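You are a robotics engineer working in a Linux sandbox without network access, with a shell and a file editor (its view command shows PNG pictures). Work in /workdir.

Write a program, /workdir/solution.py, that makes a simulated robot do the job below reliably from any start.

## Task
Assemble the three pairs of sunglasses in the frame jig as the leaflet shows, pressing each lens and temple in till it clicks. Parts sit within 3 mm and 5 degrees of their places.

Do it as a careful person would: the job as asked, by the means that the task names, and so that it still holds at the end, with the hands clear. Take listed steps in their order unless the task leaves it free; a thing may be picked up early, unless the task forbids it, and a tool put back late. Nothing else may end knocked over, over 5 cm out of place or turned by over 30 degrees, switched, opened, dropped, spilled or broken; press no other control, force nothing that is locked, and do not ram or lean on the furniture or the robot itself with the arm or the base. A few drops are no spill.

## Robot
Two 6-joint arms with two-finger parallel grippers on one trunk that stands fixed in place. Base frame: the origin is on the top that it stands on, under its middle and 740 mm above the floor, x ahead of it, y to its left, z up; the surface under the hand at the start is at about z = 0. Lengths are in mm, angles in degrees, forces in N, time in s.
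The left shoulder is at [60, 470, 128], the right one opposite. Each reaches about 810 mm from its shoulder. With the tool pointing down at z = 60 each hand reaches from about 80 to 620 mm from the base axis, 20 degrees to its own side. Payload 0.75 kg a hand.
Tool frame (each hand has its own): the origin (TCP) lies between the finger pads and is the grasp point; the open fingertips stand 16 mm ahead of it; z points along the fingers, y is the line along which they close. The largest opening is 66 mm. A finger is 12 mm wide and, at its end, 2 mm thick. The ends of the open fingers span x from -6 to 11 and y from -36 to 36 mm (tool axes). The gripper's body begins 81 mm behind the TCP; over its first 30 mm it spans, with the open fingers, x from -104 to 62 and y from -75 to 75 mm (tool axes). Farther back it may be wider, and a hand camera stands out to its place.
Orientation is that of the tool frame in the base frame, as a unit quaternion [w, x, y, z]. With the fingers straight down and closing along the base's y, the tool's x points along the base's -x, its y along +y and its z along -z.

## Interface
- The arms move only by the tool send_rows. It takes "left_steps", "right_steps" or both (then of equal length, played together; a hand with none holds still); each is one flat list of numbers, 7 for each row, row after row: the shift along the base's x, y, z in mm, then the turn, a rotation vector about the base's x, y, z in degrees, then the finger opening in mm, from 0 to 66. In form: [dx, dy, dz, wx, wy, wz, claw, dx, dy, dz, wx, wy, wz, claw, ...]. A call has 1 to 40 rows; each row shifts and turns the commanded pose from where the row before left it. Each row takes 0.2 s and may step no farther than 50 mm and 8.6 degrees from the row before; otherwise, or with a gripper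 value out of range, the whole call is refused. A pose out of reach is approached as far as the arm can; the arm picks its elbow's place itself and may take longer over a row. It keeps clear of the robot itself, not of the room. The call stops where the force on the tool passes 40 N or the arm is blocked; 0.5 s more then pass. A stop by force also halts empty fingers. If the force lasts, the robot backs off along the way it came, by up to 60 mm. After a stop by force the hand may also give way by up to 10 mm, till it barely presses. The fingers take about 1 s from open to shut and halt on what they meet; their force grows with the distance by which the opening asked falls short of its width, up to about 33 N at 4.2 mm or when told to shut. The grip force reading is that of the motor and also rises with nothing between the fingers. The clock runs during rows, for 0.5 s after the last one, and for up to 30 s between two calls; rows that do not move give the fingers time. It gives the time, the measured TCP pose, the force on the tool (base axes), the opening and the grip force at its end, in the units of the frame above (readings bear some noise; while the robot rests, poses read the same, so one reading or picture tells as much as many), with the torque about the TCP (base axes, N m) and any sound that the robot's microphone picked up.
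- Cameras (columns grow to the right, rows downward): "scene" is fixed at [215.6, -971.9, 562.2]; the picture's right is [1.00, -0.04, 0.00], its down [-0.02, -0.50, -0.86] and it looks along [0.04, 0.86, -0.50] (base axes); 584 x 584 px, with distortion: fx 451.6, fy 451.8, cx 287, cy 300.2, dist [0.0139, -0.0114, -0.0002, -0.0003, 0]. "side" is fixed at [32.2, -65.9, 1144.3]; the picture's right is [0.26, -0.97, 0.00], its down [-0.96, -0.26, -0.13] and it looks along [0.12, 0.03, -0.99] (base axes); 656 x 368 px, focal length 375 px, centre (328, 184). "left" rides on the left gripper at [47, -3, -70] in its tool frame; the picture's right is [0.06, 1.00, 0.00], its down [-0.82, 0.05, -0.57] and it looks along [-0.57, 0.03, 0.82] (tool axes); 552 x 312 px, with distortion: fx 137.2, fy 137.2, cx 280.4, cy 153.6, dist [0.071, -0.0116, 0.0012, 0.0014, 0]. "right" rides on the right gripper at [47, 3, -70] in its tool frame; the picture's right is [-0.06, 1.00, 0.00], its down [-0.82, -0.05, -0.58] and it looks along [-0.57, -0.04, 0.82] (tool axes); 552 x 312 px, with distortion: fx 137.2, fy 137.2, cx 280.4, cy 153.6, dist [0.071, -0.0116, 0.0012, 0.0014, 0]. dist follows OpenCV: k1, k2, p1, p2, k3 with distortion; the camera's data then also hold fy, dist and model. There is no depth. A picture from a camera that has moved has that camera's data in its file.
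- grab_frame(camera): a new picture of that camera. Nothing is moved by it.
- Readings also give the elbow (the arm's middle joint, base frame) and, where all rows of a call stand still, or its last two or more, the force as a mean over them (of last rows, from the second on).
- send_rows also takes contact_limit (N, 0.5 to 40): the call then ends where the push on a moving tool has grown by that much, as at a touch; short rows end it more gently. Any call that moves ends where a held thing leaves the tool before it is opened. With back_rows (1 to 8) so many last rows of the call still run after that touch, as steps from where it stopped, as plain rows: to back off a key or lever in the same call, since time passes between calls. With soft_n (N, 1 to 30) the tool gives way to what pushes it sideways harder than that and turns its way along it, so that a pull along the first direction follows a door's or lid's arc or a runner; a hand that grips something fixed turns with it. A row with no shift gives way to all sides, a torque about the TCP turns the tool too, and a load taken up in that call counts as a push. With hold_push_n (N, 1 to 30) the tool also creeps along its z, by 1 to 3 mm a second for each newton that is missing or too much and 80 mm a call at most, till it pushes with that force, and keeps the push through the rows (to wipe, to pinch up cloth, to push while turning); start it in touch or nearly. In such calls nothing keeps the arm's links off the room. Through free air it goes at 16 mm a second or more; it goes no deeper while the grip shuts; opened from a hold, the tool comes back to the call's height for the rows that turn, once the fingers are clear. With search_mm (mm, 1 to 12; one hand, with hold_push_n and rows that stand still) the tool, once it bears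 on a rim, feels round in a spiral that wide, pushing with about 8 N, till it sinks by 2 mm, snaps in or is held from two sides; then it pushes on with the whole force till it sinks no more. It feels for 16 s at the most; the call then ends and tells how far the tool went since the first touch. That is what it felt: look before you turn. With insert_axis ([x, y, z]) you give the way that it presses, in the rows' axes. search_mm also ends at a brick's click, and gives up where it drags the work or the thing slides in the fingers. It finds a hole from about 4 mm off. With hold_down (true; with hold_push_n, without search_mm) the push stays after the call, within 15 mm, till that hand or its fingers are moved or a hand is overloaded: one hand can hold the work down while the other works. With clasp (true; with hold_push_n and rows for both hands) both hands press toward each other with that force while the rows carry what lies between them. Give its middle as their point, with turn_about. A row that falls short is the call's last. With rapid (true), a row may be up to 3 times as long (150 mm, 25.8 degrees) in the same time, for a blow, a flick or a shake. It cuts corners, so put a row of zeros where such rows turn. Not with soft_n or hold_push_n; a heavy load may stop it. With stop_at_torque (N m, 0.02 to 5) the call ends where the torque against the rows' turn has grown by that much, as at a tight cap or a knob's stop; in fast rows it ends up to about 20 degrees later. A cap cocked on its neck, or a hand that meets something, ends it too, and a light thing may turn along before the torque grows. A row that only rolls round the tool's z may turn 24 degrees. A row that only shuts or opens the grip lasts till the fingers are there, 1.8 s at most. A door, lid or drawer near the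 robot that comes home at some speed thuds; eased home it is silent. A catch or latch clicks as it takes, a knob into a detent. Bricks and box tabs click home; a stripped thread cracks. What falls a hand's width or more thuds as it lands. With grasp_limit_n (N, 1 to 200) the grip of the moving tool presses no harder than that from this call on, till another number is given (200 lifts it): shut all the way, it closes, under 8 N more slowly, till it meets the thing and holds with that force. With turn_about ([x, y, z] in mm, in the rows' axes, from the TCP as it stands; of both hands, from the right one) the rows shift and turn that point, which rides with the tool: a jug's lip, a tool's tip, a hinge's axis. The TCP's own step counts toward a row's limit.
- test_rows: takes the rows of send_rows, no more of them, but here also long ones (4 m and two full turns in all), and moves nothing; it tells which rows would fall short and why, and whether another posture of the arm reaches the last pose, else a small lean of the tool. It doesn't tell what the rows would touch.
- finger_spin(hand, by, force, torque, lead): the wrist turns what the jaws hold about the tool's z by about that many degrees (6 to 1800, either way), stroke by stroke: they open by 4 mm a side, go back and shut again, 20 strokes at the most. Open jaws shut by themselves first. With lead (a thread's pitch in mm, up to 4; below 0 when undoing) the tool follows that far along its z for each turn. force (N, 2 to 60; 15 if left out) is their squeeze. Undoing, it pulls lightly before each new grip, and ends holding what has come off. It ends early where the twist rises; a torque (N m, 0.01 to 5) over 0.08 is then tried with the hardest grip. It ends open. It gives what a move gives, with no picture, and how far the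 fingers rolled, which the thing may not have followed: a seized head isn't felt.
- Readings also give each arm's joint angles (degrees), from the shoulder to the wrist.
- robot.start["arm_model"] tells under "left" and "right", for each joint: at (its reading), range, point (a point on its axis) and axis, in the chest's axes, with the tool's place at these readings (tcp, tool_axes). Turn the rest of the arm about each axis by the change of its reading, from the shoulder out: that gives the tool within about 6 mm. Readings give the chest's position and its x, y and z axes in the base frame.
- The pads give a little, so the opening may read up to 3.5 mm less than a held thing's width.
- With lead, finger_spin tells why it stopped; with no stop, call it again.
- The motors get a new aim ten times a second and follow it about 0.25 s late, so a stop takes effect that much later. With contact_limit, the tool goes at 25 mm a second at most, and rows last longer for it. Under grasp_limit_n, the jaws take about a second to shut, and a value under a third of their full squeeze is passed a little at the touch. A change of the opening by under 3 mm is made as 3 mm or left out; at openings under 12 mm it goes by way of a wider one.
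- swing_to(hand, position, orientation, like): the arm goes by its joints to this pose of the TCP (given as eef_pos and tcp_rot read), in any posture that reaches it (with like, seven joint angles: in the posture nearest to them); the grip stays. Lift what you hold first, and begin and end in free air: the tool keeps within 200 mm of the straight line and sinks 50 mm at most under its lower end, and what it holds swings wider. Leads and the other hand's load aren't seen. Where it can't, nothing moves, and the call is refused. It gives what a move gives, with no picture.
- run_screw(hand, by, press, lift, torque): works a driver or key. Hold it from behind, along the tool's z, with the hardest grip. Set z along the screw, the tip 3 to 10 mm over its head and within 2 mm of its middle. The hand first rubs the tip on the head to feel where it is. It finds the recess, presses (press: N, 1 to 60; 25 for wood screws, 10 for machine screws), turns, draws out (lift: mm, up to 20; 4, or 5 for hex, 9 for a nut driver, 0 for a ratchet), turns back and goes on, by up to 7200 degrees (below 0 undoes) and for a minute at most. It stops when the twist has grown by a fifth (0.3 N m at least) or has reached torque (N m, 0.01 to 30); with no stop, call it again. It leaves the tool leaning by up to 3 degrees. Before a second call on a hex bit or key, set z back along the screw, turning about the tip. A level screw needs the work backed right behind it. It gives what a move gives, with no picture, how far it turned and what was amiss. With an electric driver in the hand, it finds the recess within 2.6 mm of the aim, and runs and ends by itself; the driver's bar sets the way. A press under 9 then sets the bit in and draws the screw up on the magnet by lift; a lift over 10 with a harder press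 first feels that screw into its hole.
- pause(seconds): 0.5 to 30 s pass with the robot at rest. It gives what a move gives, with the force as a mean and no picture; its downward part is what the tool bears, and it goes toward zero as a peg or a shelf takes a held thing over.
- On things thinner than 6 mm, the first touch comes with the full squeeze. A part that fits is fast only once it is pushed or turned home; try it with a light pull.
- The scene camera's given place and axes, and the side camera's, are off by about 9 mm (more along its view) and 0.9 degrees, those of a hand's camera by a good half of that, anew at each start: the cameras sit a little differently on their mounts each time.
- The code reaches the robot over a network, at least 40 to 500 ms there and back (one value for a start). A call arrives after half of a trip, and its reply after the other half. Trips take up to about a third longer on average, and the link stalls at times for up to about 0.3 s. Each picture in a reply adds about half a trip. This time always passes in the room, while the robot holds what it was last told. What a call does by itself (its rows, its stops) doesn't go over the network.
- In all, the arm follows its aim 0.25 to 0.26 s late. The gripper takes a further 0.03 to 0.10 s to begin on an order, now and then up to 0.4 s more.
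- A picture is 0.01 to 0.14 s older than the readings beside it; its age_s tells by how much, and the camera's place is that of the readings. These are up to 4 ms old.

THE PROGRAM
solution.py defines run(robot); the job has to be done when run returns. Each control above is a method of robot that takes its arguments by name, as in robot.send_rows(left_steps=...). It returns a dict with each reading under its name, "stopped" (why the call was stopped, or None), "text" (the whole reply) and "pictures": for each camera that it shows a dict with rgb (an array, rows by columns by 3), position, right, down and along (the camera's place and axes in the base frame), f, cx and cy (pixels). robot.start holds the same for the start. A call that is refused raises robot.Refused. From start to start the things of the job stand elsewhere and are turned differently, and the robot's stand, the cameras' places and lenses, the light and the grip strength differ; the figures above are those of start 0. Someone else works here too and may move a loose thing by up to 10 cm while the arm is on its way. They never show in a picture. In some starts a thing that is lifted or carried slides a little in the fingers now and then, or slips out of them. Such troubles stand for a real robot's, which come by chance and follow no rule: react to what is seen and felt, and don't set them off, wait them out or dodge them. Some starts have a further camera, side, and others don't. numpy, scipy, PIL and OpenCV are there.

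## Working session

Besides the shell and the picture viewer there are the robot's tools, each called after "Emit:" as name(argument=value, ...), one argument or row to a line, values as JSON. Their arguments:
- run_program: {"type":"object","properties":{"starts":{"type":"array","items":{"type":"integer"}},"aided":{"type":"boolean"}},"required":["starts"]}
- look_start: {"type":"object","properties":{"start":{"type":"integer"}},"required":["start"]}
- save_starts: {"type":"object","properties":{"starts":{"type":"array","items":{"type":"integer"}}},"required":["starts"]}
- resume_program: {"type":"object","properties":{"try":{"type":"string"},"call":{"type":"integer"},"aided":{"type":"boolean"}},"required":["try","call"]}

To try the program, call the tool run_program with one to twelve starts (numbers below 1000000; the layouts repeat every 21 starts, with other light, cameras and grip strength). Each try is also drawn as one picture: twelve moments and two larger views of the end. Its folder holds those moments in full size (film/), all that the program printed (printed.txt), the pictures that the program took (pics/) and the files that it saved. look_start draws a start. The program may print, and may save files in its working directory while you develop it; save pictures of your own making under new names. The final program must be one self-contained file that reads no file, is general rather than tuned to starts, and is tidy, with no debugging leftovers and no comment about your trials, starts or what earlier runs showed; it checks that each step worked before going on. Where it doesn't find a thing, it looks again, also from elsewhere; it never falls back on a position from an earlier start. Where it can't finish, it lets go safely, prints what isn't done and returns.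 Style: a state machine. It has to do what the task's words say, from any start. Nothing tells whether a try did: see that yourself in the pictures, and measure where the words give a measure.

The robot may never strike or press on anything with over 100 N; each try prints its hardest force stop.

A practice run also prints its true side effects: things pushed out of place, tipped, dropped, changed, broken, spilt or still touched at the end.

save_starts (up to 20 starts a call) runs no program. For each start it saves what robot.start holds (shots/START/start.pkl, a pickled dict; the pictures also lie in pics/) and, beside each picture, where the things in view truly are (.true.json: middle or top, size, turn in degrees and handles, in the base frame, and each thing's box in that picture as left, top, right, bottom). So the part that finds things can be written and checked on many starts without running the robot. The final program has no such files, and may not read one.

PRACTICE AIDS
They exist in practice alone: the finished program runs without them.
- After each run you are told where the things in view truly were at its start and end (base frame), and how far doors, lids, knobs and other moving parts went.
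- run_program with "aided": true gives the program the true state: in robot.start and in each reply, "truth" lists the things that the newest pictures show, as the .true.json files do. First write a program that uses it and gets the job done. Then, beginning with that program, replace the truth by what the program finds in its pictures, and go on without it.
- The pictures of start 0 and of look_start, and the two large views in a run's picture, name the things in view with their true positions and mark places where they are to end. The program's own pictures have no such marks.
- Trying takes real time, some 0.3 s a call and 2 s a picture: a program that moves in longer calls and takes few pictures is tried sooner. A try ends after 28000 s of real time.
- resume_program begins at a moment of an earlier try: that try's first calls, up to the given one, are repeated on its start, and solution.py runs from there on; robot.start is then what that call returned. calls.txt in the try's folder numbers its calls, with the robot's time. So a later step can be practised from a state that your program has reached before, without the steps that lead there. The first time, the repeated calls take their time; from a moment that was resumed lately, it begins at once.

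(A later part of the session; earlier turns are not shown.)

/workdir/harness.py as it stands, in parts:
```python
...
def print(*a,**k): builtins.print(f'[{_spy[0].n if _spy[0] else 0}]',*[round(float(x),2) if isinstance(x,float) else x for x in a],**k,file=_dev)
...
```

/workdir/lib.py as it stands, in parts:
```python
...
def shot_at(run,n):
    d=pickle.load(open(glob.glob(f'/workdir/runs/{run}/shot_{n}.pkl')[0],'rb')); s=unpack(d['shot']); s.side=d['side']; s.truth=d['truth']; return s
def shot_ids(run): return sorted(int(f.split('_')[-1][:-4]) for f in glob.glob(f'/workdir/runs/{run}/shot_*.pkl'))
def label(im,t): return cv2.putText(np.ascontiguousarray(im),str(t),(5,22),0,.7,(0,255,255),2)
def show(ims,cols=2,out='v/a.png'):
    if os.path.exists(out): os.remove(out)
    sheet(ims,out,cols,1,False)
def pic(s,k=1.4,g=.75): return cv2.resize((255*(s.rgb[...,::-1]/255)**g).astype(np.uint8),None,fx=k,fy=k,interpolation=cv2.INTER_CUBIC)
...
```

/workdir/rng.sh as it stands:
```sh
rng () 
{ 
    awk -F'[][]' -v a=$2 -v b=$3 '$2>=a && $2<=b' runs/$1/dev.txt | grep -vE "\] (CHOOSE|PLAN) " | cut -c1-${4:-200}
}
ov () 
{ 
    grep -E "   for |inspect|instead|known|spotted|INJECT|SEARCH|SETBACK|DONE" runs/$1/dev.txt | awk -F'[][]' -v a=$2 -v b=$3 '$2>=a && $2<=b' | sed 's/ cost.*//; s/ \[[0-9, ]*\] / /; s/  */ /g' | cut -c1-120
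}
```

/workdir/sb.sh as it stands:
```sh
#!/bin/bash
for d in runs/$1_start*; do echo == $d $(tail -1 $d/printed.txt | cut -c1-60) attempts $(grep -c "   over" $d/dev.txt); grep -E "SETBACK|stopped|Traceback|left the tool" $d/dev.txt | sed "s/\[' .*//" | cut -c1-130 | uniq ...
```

Emit:
run_program(
  starts=[84,86,91,92,95,97,104,85,87,89],
  aided=true,
)

```text
start 84: the program ran to its end; ended at 1844 s after 1130 calls; force stops 1, the hardest at 40 N; side effects: none; picture: runs/053_start84/film.png
truly, at the start (base frame, mm): black sunglass front middle [256.0, 337.0, 16.0], turned 17.0 degrees; brown sunglass front middle [348.0, -28.0, 22.0], turned 28.0 degrees; red sunglass front middle [319.0, 95.0, 24.0], turned -21.0 degrees; green left-hand lens middle [430.0, -143.0, 25.0], turned -90.0 degrees; green right-hand lens middle [430.0, -217.0, 25.0], turned -90.0 degrees; orange left-hand lens middle [278.0, -143.0, 25.0], turned -90.0 degrees; orange right-hand lens middle [278.0, -217.0, 25.0], turned -90.0 degrees; grey left-hand lens middle [354.0, -143.0, 25.0], turned -90.0 degrees; grey right-hand lens middle [354.0, -217.0, 25.0], turned -90.0 degrees; black left-hand plug-in temple middle [110.0, -263.0, 4.0], turned -69.0 degrees; black right-hand plug-in temple middle [515.0, -427.0, 3.0], turned -87.0 degrees; brown left-hand plug-in temple middle [589.0, -312.0, 4.0], turned -61.0 degrees; brown right-hand plug-in temple middle [192.0, -120.0, 3.0], turned -80.0 degrees; red left-hand plug-in temple middle [267.0, -455.0, 4.0], turned -86.0 degrees; red right-hand plug-in temple middle [486.0, -351.0, 4.0], turned -19.0 degrees; sunglasses leaflet middle [595.0, 40.0, 133.0], turned -89.0 degrees
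truly, at the end (base frame, mm): black sunglass front middle [276.0, 20.0, 18.0], turned -90.0 degrees; brown sunglass front middle [355.0, 20.0, 18.0], turned -90.0 degrees; red sunglass front middle [436.0, 20.0, 18.0], turned -90.0 degrees; green left-hand lens middle [275.0, 54.0, 15.0], turned -89.0 degrees; green right-hand lens middle [275.0, -15.0, 15.0], turned -90.0 degrees; orange left-hand lens middle [354.0, 55.0, 15.0], turned -90.0 degrees; orange right-hand lens middle [354.0, -15.0, 15.0], turned -89.0 degrees; grey left-hand lens middle [435.0, 55.0, 15.0], turned -90.0 degrees; grey right-hand lens middle [435.0, -15.0, 15.0], turned -90.0 degrees; black left-hand plug-in temple middle [271.0, 80.0, 92.0], turned -91.0 degrees; black right-hand plug-in temple middle [271.0, -41.0, 92.0], turned -89.0 degrees; brown left-hand plug-in temple middle [350.0, 81.0, 92.0], turned -92.0 degrees; brown right-hand plug-in temple middle [350.0, -40.0, 92.0], turned -91.0 degrees; red left-hand plug-in temple middle [431.0, 80.0, 92.0], turned -91.0 degrees; red right-hand plug-in temple middle [431.0, -40.0, 92.0], turned -90.0 degrees; temple holder middle [375.0, -322.0, 17.0], turned -90.0 degrees
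filled 15 setbacks 2 t 1843.6

start 86: the program ran to its end; ended at 1649 s after 1014 calls; force stops 0; side effects: none; picture: runs/053_start86/film.png
truly, at the start (base frame, mm): black sunglass front middle [339.0, 246.0, 24.0], turned 82.0 degrees; brown sunglass front middle [469.0, 316.0, 16.0], turned 171.0 degrees; red sunglass front middle [376.0, -41.0, 23.0], turned -165.0 degrees; green left-hand lens middle [430.0, -143.0, 25.0], turned -90.0 degrees; green right-hand lens middle [430.0, -217.0, 25.0], turned -90.0 degrees; orange left-hand lens middle [278.0, -143.0, 25.0], turned -90.0 degrees; orange right-hand lens middle [278.0, -217.0, 25.0], turned -90.0 degrees; grey left-hand lens middle [354.0, -143.0, 25.0], turned -90.0 degrees; grey right-hand lens middle [354.0, -217.0, 25.0], turned -90.0 degrees; black left-hand plug-in temple middle [352.0, -419.0, 3.0], turned 145.0 degrees; black right-hand plug-in temple middle [311.0, -377.0, 3.0], turned -112.0 degrees; brown left-hand plug-in temple middle [515.0, -276.0, 4.0], turned -60.0 degrees; brown right-hand plug-in temple middle [222.0, -85.0, 3.0], turned 177.0 degrees; red left-hand plug-in temple middle [609.0, -347.0, 4.0], turned -68.0 degrees; red right-hand plug-in temple middle [164.0, -319.0, 3.0], turned -150.0 degrees; lens rest middle [355.0, -180.0, 12.0], turned -90.0 degrees
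truly, at the end (base frame, mm): black sunglass front middle [276.0, 20.0, 18.0], turned -90.0 degrees; brown sunglass front middle [356.0, 20.0, 18.0], turned -90.0 degrees; red sunglass front middle [435.0, 20.0, 18.0], turned -90.0 degrees; green left-hand lens middle [275.0, 54.0, 15.0], turned -90.0 degrees; green right-hand lens middle [275.0, -15.0, 15.0], turned -90.0 degrees; orange left-hand lens middle [355.0, 55.0, 15.0], turned -90.0 degrees; orange right-hand lens middle [355.0, -15.0, 15.0], turned -89.0 degrees; grey left-hand lens middle [434.0, 55.0, 15.0], turned -90.0 degrees; grey right-hand lens middle [435.0, -14.0, 15.0], turned -90.0 degrees; black left-hand plug-in temple middle [270.0, 81.0, 92.0], turned -93.0 degrees; black right-hand plug-in temple middle [271.0, -41.0, 92.0], turned -89.0 degrees; brown left-hand plug-in temple middle [351.0, 80.0, 92.0], turned -91.0 degrees; brown right-hand plug-in temple middle [351.0, -40.0, 92.0], turned -90.0 degrees; red left-hand plug-in temple middle [430.0, 80.0, 92.0], turned -89.0 degrees; red right-hand plug-in temple middle [431.0, -41.0, 92.0], turned -87.0 degrees; temple holder middle [375.0, -322.0, 17.0], turned -90.0 degrees
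filled 15 setbacks 2 t 1648.6

start 91: the program ran to its end; ended at 1894 s after 1168 calls; force stops 0; side effects: none; picture: runs/053_start91/film.png
truly, at the start (base frame, mm): black sunglass front middle [320.0, 26.0, 18.0], turned 41.0 degrees; brown sunglass front middle [430.0, 201.0, 24.0], turned 114.0 degrees; red sunglass front middle [208.0, 217.0, 15.0], turned -30.0 degrees; green left-hand lens middle [419.0, -127.0, 25.0], turned -90.0 degrees; green right-hand lens middle [419.0, -201.0, 25.0], turned -90.0 degrees; orange left-hand lens middle [267.0, -127.0, 25.0], turned -90.0 degrees; orange right-hand lens middle [267.0, -201.0, 25.0], turned -90.0 degrees; grey left-hand lens middle [343.0, -127.0, 25.0], turned -90.0 degrees; grey right-hand lens middle [343.0, -201.0, 25.0], turned -90.0 degrees; black left-hand plug-in temple middle [515.0, -259.0, 4.0], turned 166.0 degrees; black right-hand plug-in temple middle [436.0, -417.0, 3.0], turned 38.0 degrees; brown left-hand plug-in temple middle [195.0, -76.0, 8.0], turned -58.0 degrees; brown right-hand plug-in temple middle [541.0, -322.0, 4.0], turned 177.0 degrees; red left-hand plug-in temple middle [212.0, -417.0, 4.0], turned -175.0 degrees; red right-hand plug-in temple middle [113.0, -227.0, 3.0], turned 2.0 degrees; lens rest middle [344.0, -164.0, 12.0], turned -90.0 degrees
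truly, at the end (base frame, mm): black sunglass front middle [276.0, 20.0, 18.0], turned -90.0 degrees; brown sunglass front middle [356.0, 19.0, 18.0], turned -90.0 degrees; red sunglass front middle [436.0, 21.0, 18.0], turned -90.0 degrees; green left-hand lens middle [275.0, 55.0, 15.0], turned -90.0 degrees; green right-hand lens middle [275.0, -15.0, 15.0], turned -90.0 degrees; orange left-hand lens middle [355.0, 54.0, 15.0], turned -90.0 degrees; orange right-hand lens middle [355.0, -15.0, 15.0], turned -90.0 degrees; grey left-hand lens middle [435.0, 55.0, 15.0], turned -90.0 degrees; grey right-hand lens middle [435.0, -14.0, 15.0], turned -90.0 degrees; black left-hand plug-in temple middle [271.0, 80.0, 92.0], turned -90.0 degrees; black right-hand plug-in temple middle [271.0, -41.0, 92.0], turned -90.0 degrees; brown left-hand plug-in temple middle [351.0, 80.0, 92.0], turned -91.0 degrees; brown right-hand plug-in temple middle [351.0, -41.0, 92.0], turned -90.0 degrees; red left-hand plug-in temple middle [431.0, 81.0, 92.0], turned -92.0 degrees; red right-hand plug-in temple middle [431.0, -39.0, 92.0], turned -92.0 degrees; temple holder middle [375.0, -322.0, 17.0], turned -90.0 degrees
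filled 15 setbacks 3 t 1894.0

start 92: the program ran to its end; ended at 1830 s after 1102 calls; force stops 0; side effects: none; picture: runs/053_start92/film.png
truly, at the start (base frame, mm): black sunglass front middle [202.0, 19.0, 13.0], turned 75.0 degrees; brown sunglass front middle [372.0, 183.0, 12.0], turned 176.0 degrees; red sunglass front middle [397.0, 66.0, 22.0], turned -172.0 degrees; green left-hand lens middle [386.0, -135.0, 25.0], turned -92.0 degrees; green right-hand lens middle [384.0, -209.0, 25.0], turned -92.0 degrees; orange left-hand lens middle [234.0, -131.0, 25.0], turned -92.0 degrees; orange right-hand lens middle [232.0, -204.0, 25.0], turned -92.0 degrees; grey left-hand lens middle [310.0, -133.0, 25.0], turned -92.0 degrees; grey right-hand lens middle [308.0, -207.0, 25.0], turned -92.0 degrees; black left-hand plug-in temple middle [492.0, -336.0, 6.0], turned 115.0 degrees; black right-hand plug-in temple middle [494.0, -269.0, 3.0], turned -15.0 degrees; brown left-hand plug-in temple middle [392.0, -422.0, 4.0], turned -105.0 degrees; brown right-hand plug-in temple middle [366.0, -308.0, 38.0], turned 53.0 degrees; red left-hand plug-in temple middle [199.0, -368.0, 4.0], turned 27.0 degrees; red right-hand plug-in temple middle [456.0, -367.0, 2.0], turned 159.0 degrees; temple holder middle [375.0, -322.0, 17.0], turned -90.0 degrees
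truly, at the end (base frame, mm): black sunglass front middle [276.0, 19.0, 18.0], turned -90.0 degrees; brown sunglass front middle [355.0, 20.0, 18.0], turned -90.0 degrees; red sunglass front middle [436.0, 20.0, 18.0], turned -90.0 degrees; green left-hand lens middle [275.0, 54.0, 15.0], turned -91.0 degrees; green right-hand lens middle [275.0, -15.0, 15.0], turned -91.0 degrees; orange left-hand lens middle [354.0, 55.0, 15.0], turned -90.0 degrees; orange right-hand lens middle [354.0, -15.0, 15.0], turned -90.0 degrees; grey left-hand lens middle [435.0, 55.0, 15.0], turned -90.0 degrees; grey right-hand lens middle [435.0, -14.0, 15.0], turned -90.0 degrees; black left-hand plug-in temple middle [271.0, 80.0, 92.0], turned -90.0 degrees; black right-hand plug-in temple middle [271.0, -41.0, 92.0], turned -90.0 degrees; brown left-hand plug-in temple middle [350.0, 80.0, 92.0], turned -89.0 degrees; brown right-hand plug-in temple middle [351.0, -40.0, 92.0], turned -90.0 degrees; red left-hand plug-in temple middle [431.0, 81.0, 92.0], turned -91.0 degrees; red right-hand plug-in temple middle [431.0, -40.0, 92.0], turned -90.0 degrees; new felt wheel middle [305.0, 540.0, 10.0], turned -90.0 degrees
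filled 15 setbacks 2 t 1830.1

start 95: the program ran to its end; ended at 2993 s after 1520 calls; force stops 3, the hardest at 74 N; side effects: none; picture: runs/053_start95/film.png
truly, at the start (base frame, mm): black sunglass front middle [134.0, 172.0, 6.0], turned -56.0 degrees; brown sunglass front middle [363.0, 169.0, 18.0], turned -159.0 degrees; red sunglass front middle [358.0, 62.0, 18.0], turned 170.0 degrees; green left-hand lens middle [430.0, -143.0, 25.0], turned -90.0 degrees; green right-hand lens middle [430.0, -217.0, 25.0], turned -90.0 degrees; orange left-hand lens middle [278.0, -143.0, 25.0], turned -90.0 degrees; orange right-hand lens middle [278.0, -217.0, 25.0], turned -90.0 degrees; grey left-hand lens middle [354.0, -143.0, 25.0], turned -90.0 degrees; grey right-hand lens middle [354.0, -217.0, 25.0], turned -90.0 degrees; black left-hand plug-in temple middle [426.0, -393.0, 4.0], turned -100.0 degrees; black right-hand plug-in temple middle [514.0, -407.0, 4.0], turned -129.0 degrees; brown left-hand plug-in temple middle [141.0, -112.0, 4.0], turned -28.0 degrees; brown right-hand plug-in temple middle [142.0, -268.0, 3.0], turned -58.0 degrees; red left-hand plug-in temple middle [326.0, -456.0, 4.0], turned 79.0 degrees; red right-hand plug-in temple middle [486.0, -301.0, 7.0], turned -2.0 degrees; cotton mop middle [415.0, 490.0, 9.0], turned -90.0 degrees
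truly, at the end (base frame, mm): black sunglass front middle [276.0, 20.0, 18.0], turned -90.0 degrees; brown sunglass front middle [356.0, 19.0, 18.0], turned -90.0 degrees; red sunglass front middle [436.0, 20.0, 18.0], turned -90.0 degrees; green left-hand lens middle [275.0, 54.0, 15.0], turned -91.0 degrees; green right-hand lens middle [275.0, -15.0, 15.0], turned -90.0 degrees; orange left-hand lens middle [355.0, 54.0, 15.0], turned -90.0 degrees; orange right-hand lens middle [355.0, -15.0, 15.0], turned -90.0 degrees; grey left-hand lens middle [435.0, 55.0, 15.0], turned -90.0 degrees; grey right-hand lens middle [435.0, -15.0, 15.0], turned -90.0 degrees; black left-hand plug-in temple middle [271.0, 80.0, 92.0], turned -91.0 degrees; black right-hand plug-in temple middle [271.0, -40.0, 92.0], turned -91.0 degrees; brown left-hand plug-in temple middle [351.0, 79.0, 92.0], turned -88.0 degrees; brown right-hand plug-in temple middle [351.0, -41.0, 92.0], turned -90.0 degrees; red left-hand plug-in temple middle [431.0, 80.0, 92.0], turned -92.0 degrees; red right-hand plug-in temple middle [431.0, -40.0, 92.0], turned -91.0 degrees; temple holder middle [375.0, -322.0, 17.0], turned -90.0 degrees
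filled 15 setbacks 5 t 2992.8

start 97: the program ran to its end; ended at 2259 s after 1197 calls; force stops 0; side effects: none; picture: runs/053_start97/film.png
truly, at the start (base frame, mm): black sunglass front middle [475.0, 343.0, 17.0], turned 21.0 degrees; brown sunglass front middle [350.0, 21.0, 18.0], turned 17.0 degrees; red sunglass front middle [261.0, 323.0, 23.0], turned -65.0 degrees; green left-hand lens middle [411.0, -132.0, 25.0], turned -90.0 degrees; green right-hand lens middle [411.0, -206.0, 25.0], turned -90.0 degrees; orange left-hand lens middle [259.0, -132.0, 25.0], turned -90.0 degrees; orange right-hand lens middle [259.0, -205.0, 25.0], turned -90.0 degrees; grey left-hand lens middle [335.0, -132.0, 25.0], turned -90.0 degrees; grey right-hand lens middle [335.0, -206.0, 25.0], turned -90.0 degrees; black left-hand plug-in temple middle [494.0, 22.0, 11.0], turned 15.0 degrees; black right-hand plug-in temple middle [536.0, -304.0, 3.0], turned -149.0 degrees; brown left-hand plug-in temple middle [536.0, -380.0, 6.0], turned 42.0 degrees; brown right-hand plug-in temple middle [517.0, -145.0, 3.0], turned 151.0 degrees; red left-hand plug-in temple middle [372.0, -409.0, 4.0], turned 32.0 degrees; red right-hand plug-in temple middle [309.0, -412.0, 3.0], turned 42.0 degrees; lens rest middle [336.0, -169.0, 12.0], turned -90.0 degrees
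truly, at the end (base frame, mm): black sunglass front middle [276.0, 19.0, 18.0], turned -90.0 degrees; brown sunglass front middle [355.0, 19.0, 18.0], turned -90.0 degrees; red sunglass front middle [435.0, 19.0, 18.0], turned -90.0 degrees; green left-hand lens middle [275.0, 54.0, 15.0], turned -90.0 degrees; green right-hand lens middle [275.0, -15.0, 15.0], turned -90.0 degrees; orange left-hand lens middle [355.0, 54.0, 15.0], turned -90.0 degrees; orange right-hand lens middle [355.0, -15.0, 15.0], turned -90.0 degrees; grey left-hand lens middle [434.0, 54.0, 15.0], turned -90.0 degrees; grey right-hand lens middle [434.0, -15.0, 15.0], turned -90.0 degrees; black left-hand plug-in temple middle [271.0, 80.0, 92.0], turned -92.0 degrees; black right-hand plug-in temple middle [271.0, -41.0, 92.0], turned -89.0 degrees; brown left-hand plug-in temple middle [351.0, 80.0, 92.0], turned -91.0 degrees; brown right-hand plug-in temple middle [351.0, -41.0, 92.0], turned -89.0 degrees; red left-hand plug-in temple middle [430.0, 80.0, 92.0], turned -93.0 degrees; red right-hand plug-in temple middle [431.0, -40.0, 92.0], turned -92.0 degrees; temple holder middle [326.0, -326.0, 17.0], turned -100.0 degrees
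filled 15 setbacks 5 t 2258.9

start 104: the program ran to its end; ended at 1814 s after 1032 calls; force stops 0; side effects: none; picture: runs/053_start104/film.png
truly, at the start (base frame, mm): black sunglass front middle [189.0, 75.0, 13.0], turned 143.0 degrees; brown sunglass front middle [422.0, 171.0, 11.0], turned -8.0 degrees; red sunglass front middle [460.0, 357.0, 12.0], turned 151.0 degrees; green left-hand lens middle [420.0, -150.0, 25.0], turned -93.0 degrees; green right-hand lens middle [417.0, -223.0, 25.0], turned -93.0 degrees; orange left-hand lens middle [268.0, -142.0, 25.0], turned -93.0 degrees; orange right-hand lens middle [265.0, -216.0, 25.0], turned -93.0 degrees; grey left-hand lens middle [344.0, -146.0, 25.0], turned -93.0 degrees; grey right-hand lens middle [341.0, -219.0, 25.0], turned -93.0 degrees; black left-hand plug-in temple middle [436.0, -405.0, 4.0], turned 68.0 degrees; black right-hand plug-in temple middle [247.0, -297.0, 8.0], turned 134.0 degrees; brown left-hand plug-in temple middle [484.0, -70.0, 4.0], turned 144.0 degrees; brown right-hand plug-in temple middle [553.0, -285.0, 3.0], turned 156.0 degrees; red left-hand plug-in temple middle [271.0, -334.0, 4.0], turned -31.0 degrees; red right-hand plug-in temple middle [198.0, -208.0, 3.0], turned -44.0 degrees; lens rest middle [343.0, -183.0, 12.0], turned -93.0 degrees
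truly, at the end (base frame, mm): black sunglass front middle [275.0, 20.0, 18.0], turned -90.0 degrees; brown sunglass front middle [355.0, 20.0, 18.0], turned -90.0 degrees; red sunglass front middle [436.0, 20.0, 18.0], turned -90.0 degrees; green left-hand lens middle [274.0, 54.0, 15.0], turned -90.0 degrees; green right-hand lens middle [275.0, -15.0, 15.0], turned -89.0 degrees; orange left-hand lens middle [354.0, 55.0, 15.0], turned -90.0 degrees; orange right-hand lens middle [354.0, -15.0, 15.0], turned -90.0 degrees; grey left-hand lens middle [435.0, 55.0, 15.0], turned -90.0 degrees; grey right-hand lens middle [435.0, -14.0, 15.0], turned -90.0 degrees; black left-hand plug-in temple middle [270.0, 80.0, 92.0], turned -91.0 degrees; black right-hand plug-in temple middle [271.0, -41.0, 92.0], turned -88.0 degrees; brown left-hand plug-in temple middle [350.0, 81.0, 92.0], turned -92.0 degrees; brown right-hand plug-in temple middle [350.0, -40.0, 92.0], turned -89.0 degrees; red left-hand plug-in temple middle [431.0, 81.0, 92.0], turned -91.0 degrees; red right-hand plug-in temple middle [431.0, -40.0, 92.0], turned -88.0 degrees; new felt wheel middle [305.0, 540.0, 10.0], turned -90.0 degrees
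filled 15 setbacks 2 t 1814.0

start 85: the program ran to its end; ended at 1511 s after 921 calls; force stops 0; side effects: none; picture: runs/053_start85/film.png
truly, at the start (base frame, mm): black sunglass front middle [201.0, 43.0, 6.0], turned -98.0 degrees; brown sunglass front middle [230.0, 237.0, 10.0], turned 113.0 degrees; red sunglass front middle [322.0, 81.0, 21.0], turned -89.0 degrees; green left-hand lens middle [430.0, -193.0, 25.0], turned -90.0 degrees; green right-hand lens middle [430.0, -267.0, 25.0], turned -90.0 degrees; orange left-hand lens middle [278.0, -193.0, 25.0], turned -90.0 degrees; orange right-hand lens middle [278.0, -267.0, 25.0], turned -90.0 degrees; grey left-hand lens middle [354.0, -193.0, 25.0], turned -90.0 degrees; grey right-hand lens middle [354.0, -267.0, 25.0], turned -90.0 degrees; black left-hand plug-in temple middle [288.0, -459.0, 4.0], turned 37.0 degrees; black right-hand plug-in temple middle [606.0, -361.0, 3.0], turned 133.0 degrees; brown left-hand plug-in temple middle [220.0, -390.0, 4.0], turned 110.0 degrees; brown right-hand plug-in temple middle [283.0, -483.0, 2.0], turned -93.0 degrees; red left-hand plug-in temple middle [231.0, -100.0, 7.0], turned -68.0 degrees; red right-hand plug-in temple middle [94.0, -134.0, 3.0], turned -56.0 degrees; cotton mop middle [415.0, 440.0, 9.0], turned -90.0 degrees
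truly, at the end (base frame, mm): black sunglass front middle [276.0, -30.0, 18.0], turned -90.0 degrees; brown sunglass front middle [356.0, -31.0, 18.0], turned -90.0 degrees; red sunglass front middle [435.0, -31.0, 18.0], turned -90.0 degrees; green left-hand lens middle [275.0, 4.0, 15.0], turned -90.0 degrees; green right-hand lens middle [275.0, -65.0, 15.0], turned -91.0 degrees; orange left-hand lens middle [355.0, 4.0, 15.0], turned -90.0 degrees; orange right-hand lens middle [355.0, -65.0, 15.0], turned -90.0 degrees; grey left-hand lens middle [434.0, 4.0, 15.0], turned -90.0 degrees; grey right-hand lens middle [434.0, -65.0, 15.0], turned -90.0 degrees; black left-hand plug-in temple middle [271.0, 30.0, 92.0], turned -91.0 degrees; black right-hand plug-in temple middle [271.0, -91.0, 92.0], turned -89.0 degrees; brown left-hand plug-in temple middle [351.0, 30.0, 92.0], turned -90.0 degrees; brown right-hand plug-in temple middle [351.0, -91.0, 92.0], turned -89.0 degrees; red left-hand plug-in temple middle [430.0, 30.0, 92.0], turned -92.0 degrees; red right-hand plug-in temple middle [430.0, -91.0, 92.0], turned -91.0 degrees; temple holder middle [375.0, -372.0, 17.0], turned -90.0 degrees
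filled 15 setbacks 4 t 1510.9

start 87: the program ran to its end; ended at 2229 s after 1321 calls; force stops 3, the hardest at 223 N; side effects: none; picture: runs/053_start87/film.png
truly, at the start (base frame, mm): black sunglass front middle [311.0, -18.0, 18.0], turned 175.0 degrees; brown sunglass front middle [328.0, 274.0, 23.0], turned -180.0 degrees; red sunglass front middle [293.0, 81.0, 24.0], turned 179.0 degrees; green left-hand lens middle [397.0, -138.0, 25.0], turned -85.0 degrees; green right-hand lens middle [404.0, -211.0, 25.0], turned -85.0 degrees; orange left-hand lens middle [246.0, -151.0, 25.0], turned -85.0 degrees; orange right-hand lens middle [252.0, -225.0, 25.0], turned -85.0 degrees; grey left-hand lens middle [322.0, -145.0, 25.0], turned -85.0 degrees; grey right-hand lens middle [328.0, -218.0, 25.0], turned -85.0 degrees; black left-hand plug-in temple middle [156.0, -301.0, 4.0], turned 64.0 degrees; black right-hand plug-in temple middle [413.0, -449.0, 3.0], turned 115.0 degrees; brown left-hand plug-in temple middle [552.0, -243.0, 4.0], turned -117.0 degrees; brown right-hand plug-in temple middle [393.0, -455.0, 12.0], turned 124.0 degrees; red left-hand plug-in temple middle [585.0, -316.0, 4.0], turned -30.0 degrees; red right-hand plug-in temple middle [552.0, -385.0, 3.0], turned 179.0 degrees; cotton mop middle [415.0, 490.0, 9.0], turned -90.0 degrees
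truly, at the end (base frame, mm): black sunglass front middle [275.0, 20.0, 18.0], turned -90.0 degrees; brown sunglass front middle [356.0, 20.0, 18.0], turned -90.0 degrees; red sunglass front middle [436.0, 20.0, 18.0], turned -90.0 degrees; green left-hand lens middle [274.0, 55.0, 15.0], turned -90.0 degrees; green right-hand lens middle [274.0, -14.0, 15.0], turned -90.0 degrees; orange left-hand lens middle [355.0, 55.0, 15.0], turned -90.0 degrees; orange right-hand lens middle [355.0, -15.0, 15.0], turned -90.0 degrees; grey left-hand lens middle [435.0, 54.0, 15.0], turned -90.0 degrees; grey right-hand lens middle [435.0, -15.0, 15.0], turned -90.0 degrees; black left-hand plug-in temple middle [270.0, 81.0, 92.0], turned -92.0 degrees; black right-hand plug-in temple middle [270.0, -40.0, 92.0], turned -88.0 degrees; brown left-hand plug-in temple middle [351.0, 81.0, 92.0], turned -92.0 degrees; brown right-hand plug-in temple middle [351.0, -40.0, 92.0], turned -89.0 degrees; red left-hand plug-in temple middle [431.0, 80.0, 92.0], turned -91.0 degrees; red right-hand plug-in temple middle [431.0, -40.0, 92.0], turned -91.0 degrees; temple holder middle [375.0, -322.0, 17.0], turned -90.0 degrees
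filled 15 setbacks 5 t 2228.8

start 89: the program ran to its end; ended at 2152 s after 1126 calls; force stops 0; side effects: none; picture: runs/053_start89/film.png
truly, at the start (base frame, mm): black sunglass front middle [331.0, 372.0, 19.0], turned 114.0 degrees; brown sunglass front middle [182.0, 87.0, 13.0], turned -161.0 degrees; red sunglass front middle [235.0, 339.0, 21.0], turned 125.0 degrees; green left-hand lens middle [427.0, -148.0, 25.0], turned -90.0 degrees; green right-hand lens middle [427.0, -221.0, 25.0], turned -90.0 degrees; orange left-hand lens middle [275.0, -148.0, 25.0], turned -90.0 degrees; orange right-hand lens middle [275.0, -222.0, 25.0], turned -90.0 degrees; grey left-hand lens middle [351.0, -148.0, 25.0], turned -90.0 degrees; grey right-hand lens middle [351.0, -221.0, 25.0], turned -90.0 degrees; black left-hand plug-in temple middle [568.0, -267.0, 4.0], turned -78.0 degrees; black right-hand plug-in temple middle [268.0, -391.0, 3.0], turned 67.0 degrees; brown left-hand plug-in temple middle [195.0, -121.0, 4.0], turned -38.0 degrees; brown right-hand plug-in temple middle [477.0, -401.0, 3.0], turned -112.0 degrees; red left-hand plug-in temple middle [105.0, -278.0, 4.0], turned -89.0 degrees; red right-hand plug-in temple middle [278.0, -445.0, 5.0], turned 122.0 degrees; temple holder middle [375.0, -322.0, 17.0], turned -90.0 degrees
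truly, at the end (base frame, mm): black sunglass front middle [276.0, 20.0, 18.0], turned -90.0 degrees; brown sunglass front middle [355.0, 19.0, 18.0], turned -90.0 degrees; red sunglass front middle [436.0, 20.0, 18.0], turned -90.0 degrees; green left-hand lens middle [275.0, 54.0, 15.0], turned -90.0 degrees; green right-hand lens middle [275.0, -15.0, 15.0], turned -91.0 degrees; orange left-hand lens middle [354.0, 54.0, 15.0], turned -90.0 degrees; orange right-hand lens middle [354.0, -15.0, 15.0], turned -89.0 degrees; grey left-hand lens middle [435.0, 55.0, 15.0], turned -90.0 degrees; grey right-hand lens middle [435.0, -15.0, 15.0], turned -90.0 degrees; black left-hand plug-in temple middle [270.0, 80.0, 92.0], turned -92.0 degrees; black right-hand plug-in temple middle [271.0, -41.0, 92.0], turned -89.0 degrees; brown left-hand plug-in temple middle [350.0, 80.0, 92.0], turned -91.0 degrees; brown right-hand plug-in temple middle [350.0, -40.0, 92.0], turned -91.0 degrees; red left-hand plug-in temple middle [431.0, 81.0, 92.0], turned -92.0 degrees; red right-hand plug-in temple middle [431.0, -40.0, 92.0], turned -90.0 degrees; temple holder middle [375.0, -322.0, 17.0], turned -90.0 degrees
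filled 15 setbacks 4 t 2152.2
```

```bash
cd /workdir && ./sb.sh 053 | grep -v "injected drop" ; grep -h "stopped in" runs/053_start{84,87,95}/dev.txt | cut -c1-220
```

```text
== runs/053_start104 filled 15 setbacks 2 t 1814.0 attempts 9
== runs/053_start84 filled 15 setbacks 2 t 1843.6 attempts 11
1 [840]    >> t=1360.7 stopped in row 1 (left hand): the force on the tool passed its limit at 40 N (the readings are from after the
== runs/053_start85 filled 15 setbacks 4 t 1510.9 attempts 8
1 [254] SETBACK the fingers did not get hold of a front 
== runs/053_start86 filled 15 setbacks 2 t 1648.6 attempts 12
== runs/053_start87 filled 15 setbacks 5 t 2228.8 attempts 19
1 [360]    >> t=686.6 stopped in row 3 (right hand): the force on the tool passed its limit at 40 N (the readings are from after the
1 [372]    >> t=703.5 stopped in row 3 (right hand): the force on the tool passed its limit at 40 N (the readings are from after the
1 [394]    >> t=731.4 heard: thud|stopped in row 1 (right hand): the force on the tool passed its limit at 223 N (the readings are f
1 [397] SETBACK a lens does not click 
1 [505] SETBACK the front is not seen in its seat 
== runs/053_start89 filled 15 setbacks 4 t 2152.2 attempts 12
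1 [568] SETBACK the right arm cannot be steered finely enough 
== runs/053_start91 filled 15 setbacks 3 t 1894.0 attempts 14
== runs/053_start92 filled 15 setbacks 2 t 1830.1 attempts 12
== runs/053_start95 filled 15 setbacks 5 t 2992.8 attempts 7
1 [374]    >> t=765.6 stopped in row 3 (right hand): the force on the tool passed its limit at 40 N (the readings are from after the
1 [386]    >> t=784.0 stopped in row 3 (right hand): the force on the tool passed its limit at 40 N (the readings are from after the
1 [410]    >> t=818.3 stopped in row 1 (right hand): the force on the tool passed its limit at 74 N (the readings are from after the
1 [415] SETBACK a lens has slipped from the fingers 
1 [544] SETBACK the right arm cannot be steered finely enough 
== runs/053_start97 filled 15 setbacks 5 t 2258.9 attempts 11
1 [566] SETBACK the right arm finds no free way 
1 [621] SETBACK a temple is no longer where it was 
[840]    >> t=1360.7 stopped in row 1 (left hand): the force on the tool passed its limit at 40 N (the readings are from after the stop); the commanded pose is now the measured one
[360]    >> t=686.6 stopped in row 3 (right hand): the force on the tool passed its limit at 40 N (the readings are from after the stop); the commanded pose is now the measured one
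[372]    >> t=703.5 stopped in row 3 (right hand): the force on the tool passed its limit at 40 N (the readings are from after the stop); the commanded pose is now the measured one
[394]    >> t=731.4 heard: thud|stopped in row 1 (right hand): the force on the tool passed its limit at 223 N (the readings are from after the stop); the commanded pose is now the measured 
[374]    >> t=765.6 stopped in row 3 (right hand): the force on the tool passed its limit at 40 N (the readings are from after the stop); the commanded pose is now the measured one
[386]    >> t=784.0 stopped in row 3 (right hand): the force on the tool passed its limit at 40 N (the readings are from after the stop); the commanded pose is now the measured one
[410]    >> t=818.3 stopped in row 1 (right hand): the force on the tool passed its limit at 74 N (the readings are from after the stop); the commanded pose is now the measured one
```

```bash
cd /workdir && . ./rng.sh; rng 053_start87 325 400 150 | grep -v descend; rng 053_start95 388 416 150 | grep -v descend; cat > t77.py <<'EOF'
from lib import *
ims=[]
for run,a,b in (('053_start87',340,398),('053_start95',355,416)):
    ids=[n for n in shot_ids(run) if a<=n<=b]; print(ids)
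    for n in ids[-6:]:
        ims.append(label(pic(shot_at(run,n),2.2)[0:420,330:880],f'{run[9:]} {n}'))
show(ims,3)
EOF
python t77.py
```

```text
[325]    F 8 [ 0.77 -0.07 -0.57] [1.0, 0.3, 11.3] False
[326]    >> t=630.4 heard: snap
[326]    F 12 [-0.13 -1.21 -1.42] [5.5, 6.4, 15.1] True
[326] WITHDRAW t 630.4 cpu 61.36
[328] DONE the red pair's left lens
[328]    for the brown pair's left lens : assemble brown lens 1 [-107.5  -172.67   25.48] right cost 1.6 open 47.3 [-1.2  -0.16 18.44] [ 0.    0.41 -0
[328] PICK t 633.5 cpu 61.45
[330]    hover 330 0.71 61 [ 0.34  0.12 -0.61  0.32  0.27 -0.16]
[336]    sunk [-0.51 -0.47 -0.49]
[336]    down [0.51 0.47 0.49] 17.08
[337]    shut 34.8
[339]    in hand 339 1.0 0.99 48 34.8 [ 0.07 -0.31  0.82  0.33 -0.57 -1.53]
[339] LAY_IN t 653.1 cpu 61.86
[341]    in hand 341 0.9 0.86 35 34.8 [-0.03 -0.11  0.37 -0.26 -0.33 -1.48]
[341]    front 341 0.78 139 [-0.02  0.95  0.09 -0.37 -0.29  0.31]
[350]    sunk [ 0.47 -0.45 -2.21]
[350]    laid [-0.47  0.45  1.72  0.07  0.11  0.42] 1.17
[354] PRESS t 675.3 cpu 62.05
[359]    F 4 [0.21 1.82 0.97] [5.6, 6.8, 13.8] False
[360]    >> t=686.6 stopped in row 3 (right hand): the force on the tool passed its limit at 40 N (the readings are from after the stop); the commande
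[367]    F 4 [0.15 0.44 0.26] [4.3, 5.5, 9.8] False
[368]    F 8 [-0.7  -0.42  0.15] [-1.9, -2.9, 11.9] False
[369]    F 12 [-0.8  -0.63  0.15] [9.1, 13.1, 17.4] False
[370]    F 16 [-0.95 -0.79  0.18] [5.1, 7.0, 18.5] False
[371]    F 20 [-0.95 -0.89  0.08] [11.6, 18.5, 23.7] False
[372]    >> t=703.5 stopped in row 3 (right hand): the force on the tool passed its limit at 40 N (the readings are from after the stop); the commande
[375] TAKE_OUT t 706.4 cpu 62.23
[392]    sunk [-1.6  -2.29 -2.43]
[394]    >> t=731.4 heard: thud|stopped in row 1 (right hand): the force on the tool passed its limit at 223 N (the readings are from after the stop);
[395]    shut 39.0
[397] SETBACK a lens does not click ['  File "solution.py", line 1805, in run', '    state = state()']
[397] RECOVER t 735.5 cpu 62.4
[399] INSPECT t 738.2 cpu 62.42
[389] TAKE_OUT t 787.2 cpu 57.74
[408]    sunk [-2.09 -2.21 -2.51]
[410]    >> t=818.3 stopped in row 1 (right hand): the force on the tool passed its limit at 74 N (the readings are from after the stop); the commande
[411]    shut 35.6
[413]    in hand 413 0.47 0.08 29 7.7 [-2.41  0.07 -3.24  1.48 10.52 -2.68]
[413] SET_DOWN t 821.0 cpu 57.96
[413]    place [-160.  -150.     2.6] 0.0
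[415] SETBACK a lens has slipped from the fingers ['    self.check_load(arm)', '    ~~~~~~~~~~~~~~~^^^^^']
[415] RECOVER t 831.2 cpu 59.4
[341, 355, 363, 375, 393, 395]
[365, 377, 389, 409, 411, 413]
```

View /workdir/v/a.png

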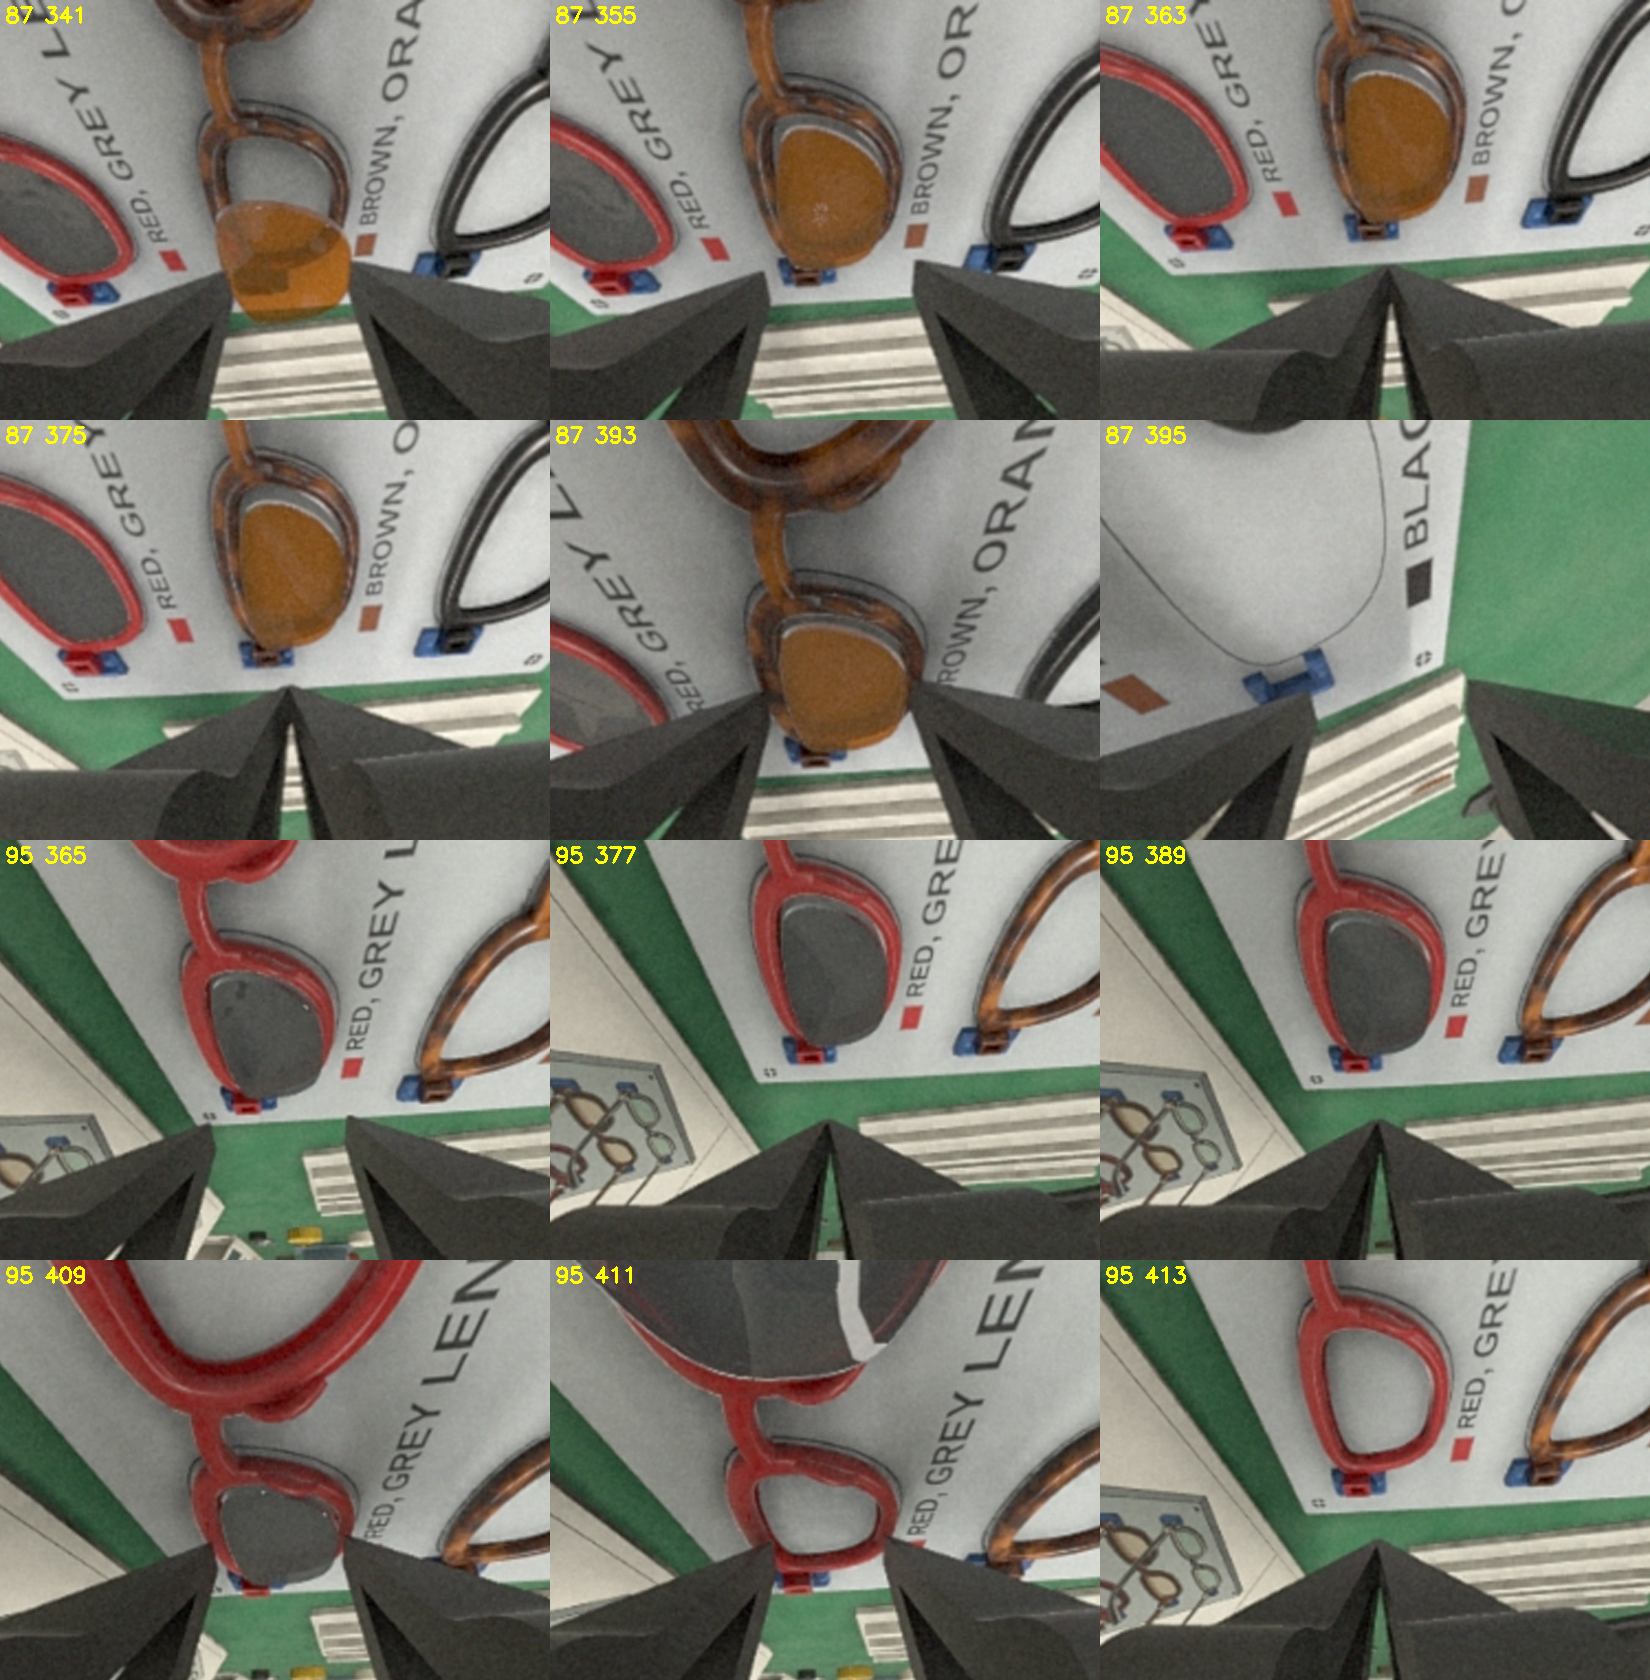

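```bash
cd /workdir; for d in runs/04[4-9]_* runs/05*; do n=$(grep -c "   laid" $d/dev.txt); t=$(grep -c "TAKE_OUT" $d/dev.txt); m=$(grep -c "missed its eye" $d/dev.txt); [ $t -gt 0 -o $m -gt 0 ] && echo $d $n $t $m; done; cat runs/04[7-9]_*/dev.txt runs/05*/dev.txt | grep -c "   laid"; cat t64.py
```

```text
runs/044_start33 1 1 0
runs/045_start40 7 2 0
runs/045_start48 3 1 0
runs/045_start54 3 2 0
runs/045_start60 5 1 0
runs/047_start66 6 2 0
runs/047_start82 7 1 0
runs/052_start86 7 1 0
runs/053_start87 7 1 0
runs/053_start95 7 1 0
183
from lib import *
import re,sys
names={'red':'grey','brown':'orange','black':'green'}
for d in sorted(glob.glob('runs/'+sys.argv[1])):
    run=d.split('/')[1]; ids=shot_ids(run); row=None
    for l in open(d+'/dev.txt'):
        m=re.search(r"for the (\w+) pair's (left|right) lens",l)
        if m: c,sd=m.groups(); hands=[]
        if '   in hand' in l and 'c' in dir(): hands.append(float(l.split('] ')[-1].split('[')[-1].split()[2]))
        if '   laid' in l: row=f"{run[4:]} {c} {sd} laid {np.array(l.split('[')[-1].split(']')[0].split(),float)[:3].round(1)} dz {hands[:2]}"
        m=re.match(r'\[(\d+)\] PRESS',l)
        if m and row:
            s=shot_at(run,min(i for i in ids if i>int(m.group(1)))); T={t['name']:t for t in s.truth}
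            L=T.get(f'{names[c]} {sd}-hand lens'); F=T.get(f'{c} sunglass front')
            if L and F: row+=f" -> {np.subtract(L['centre'],F['centre'])-[-.6,34.6*(1 if sd=='left' else -1),0]} yaw {L['yaw']-F['yaw']} tilt {L['tilt']}"
        if row and ('   F ' in l and 'True' in l): print(row,'F',l.split()[2]); row=None
        if row and 'SETBACK' in l: print(row,'FAIL'); row=None
```

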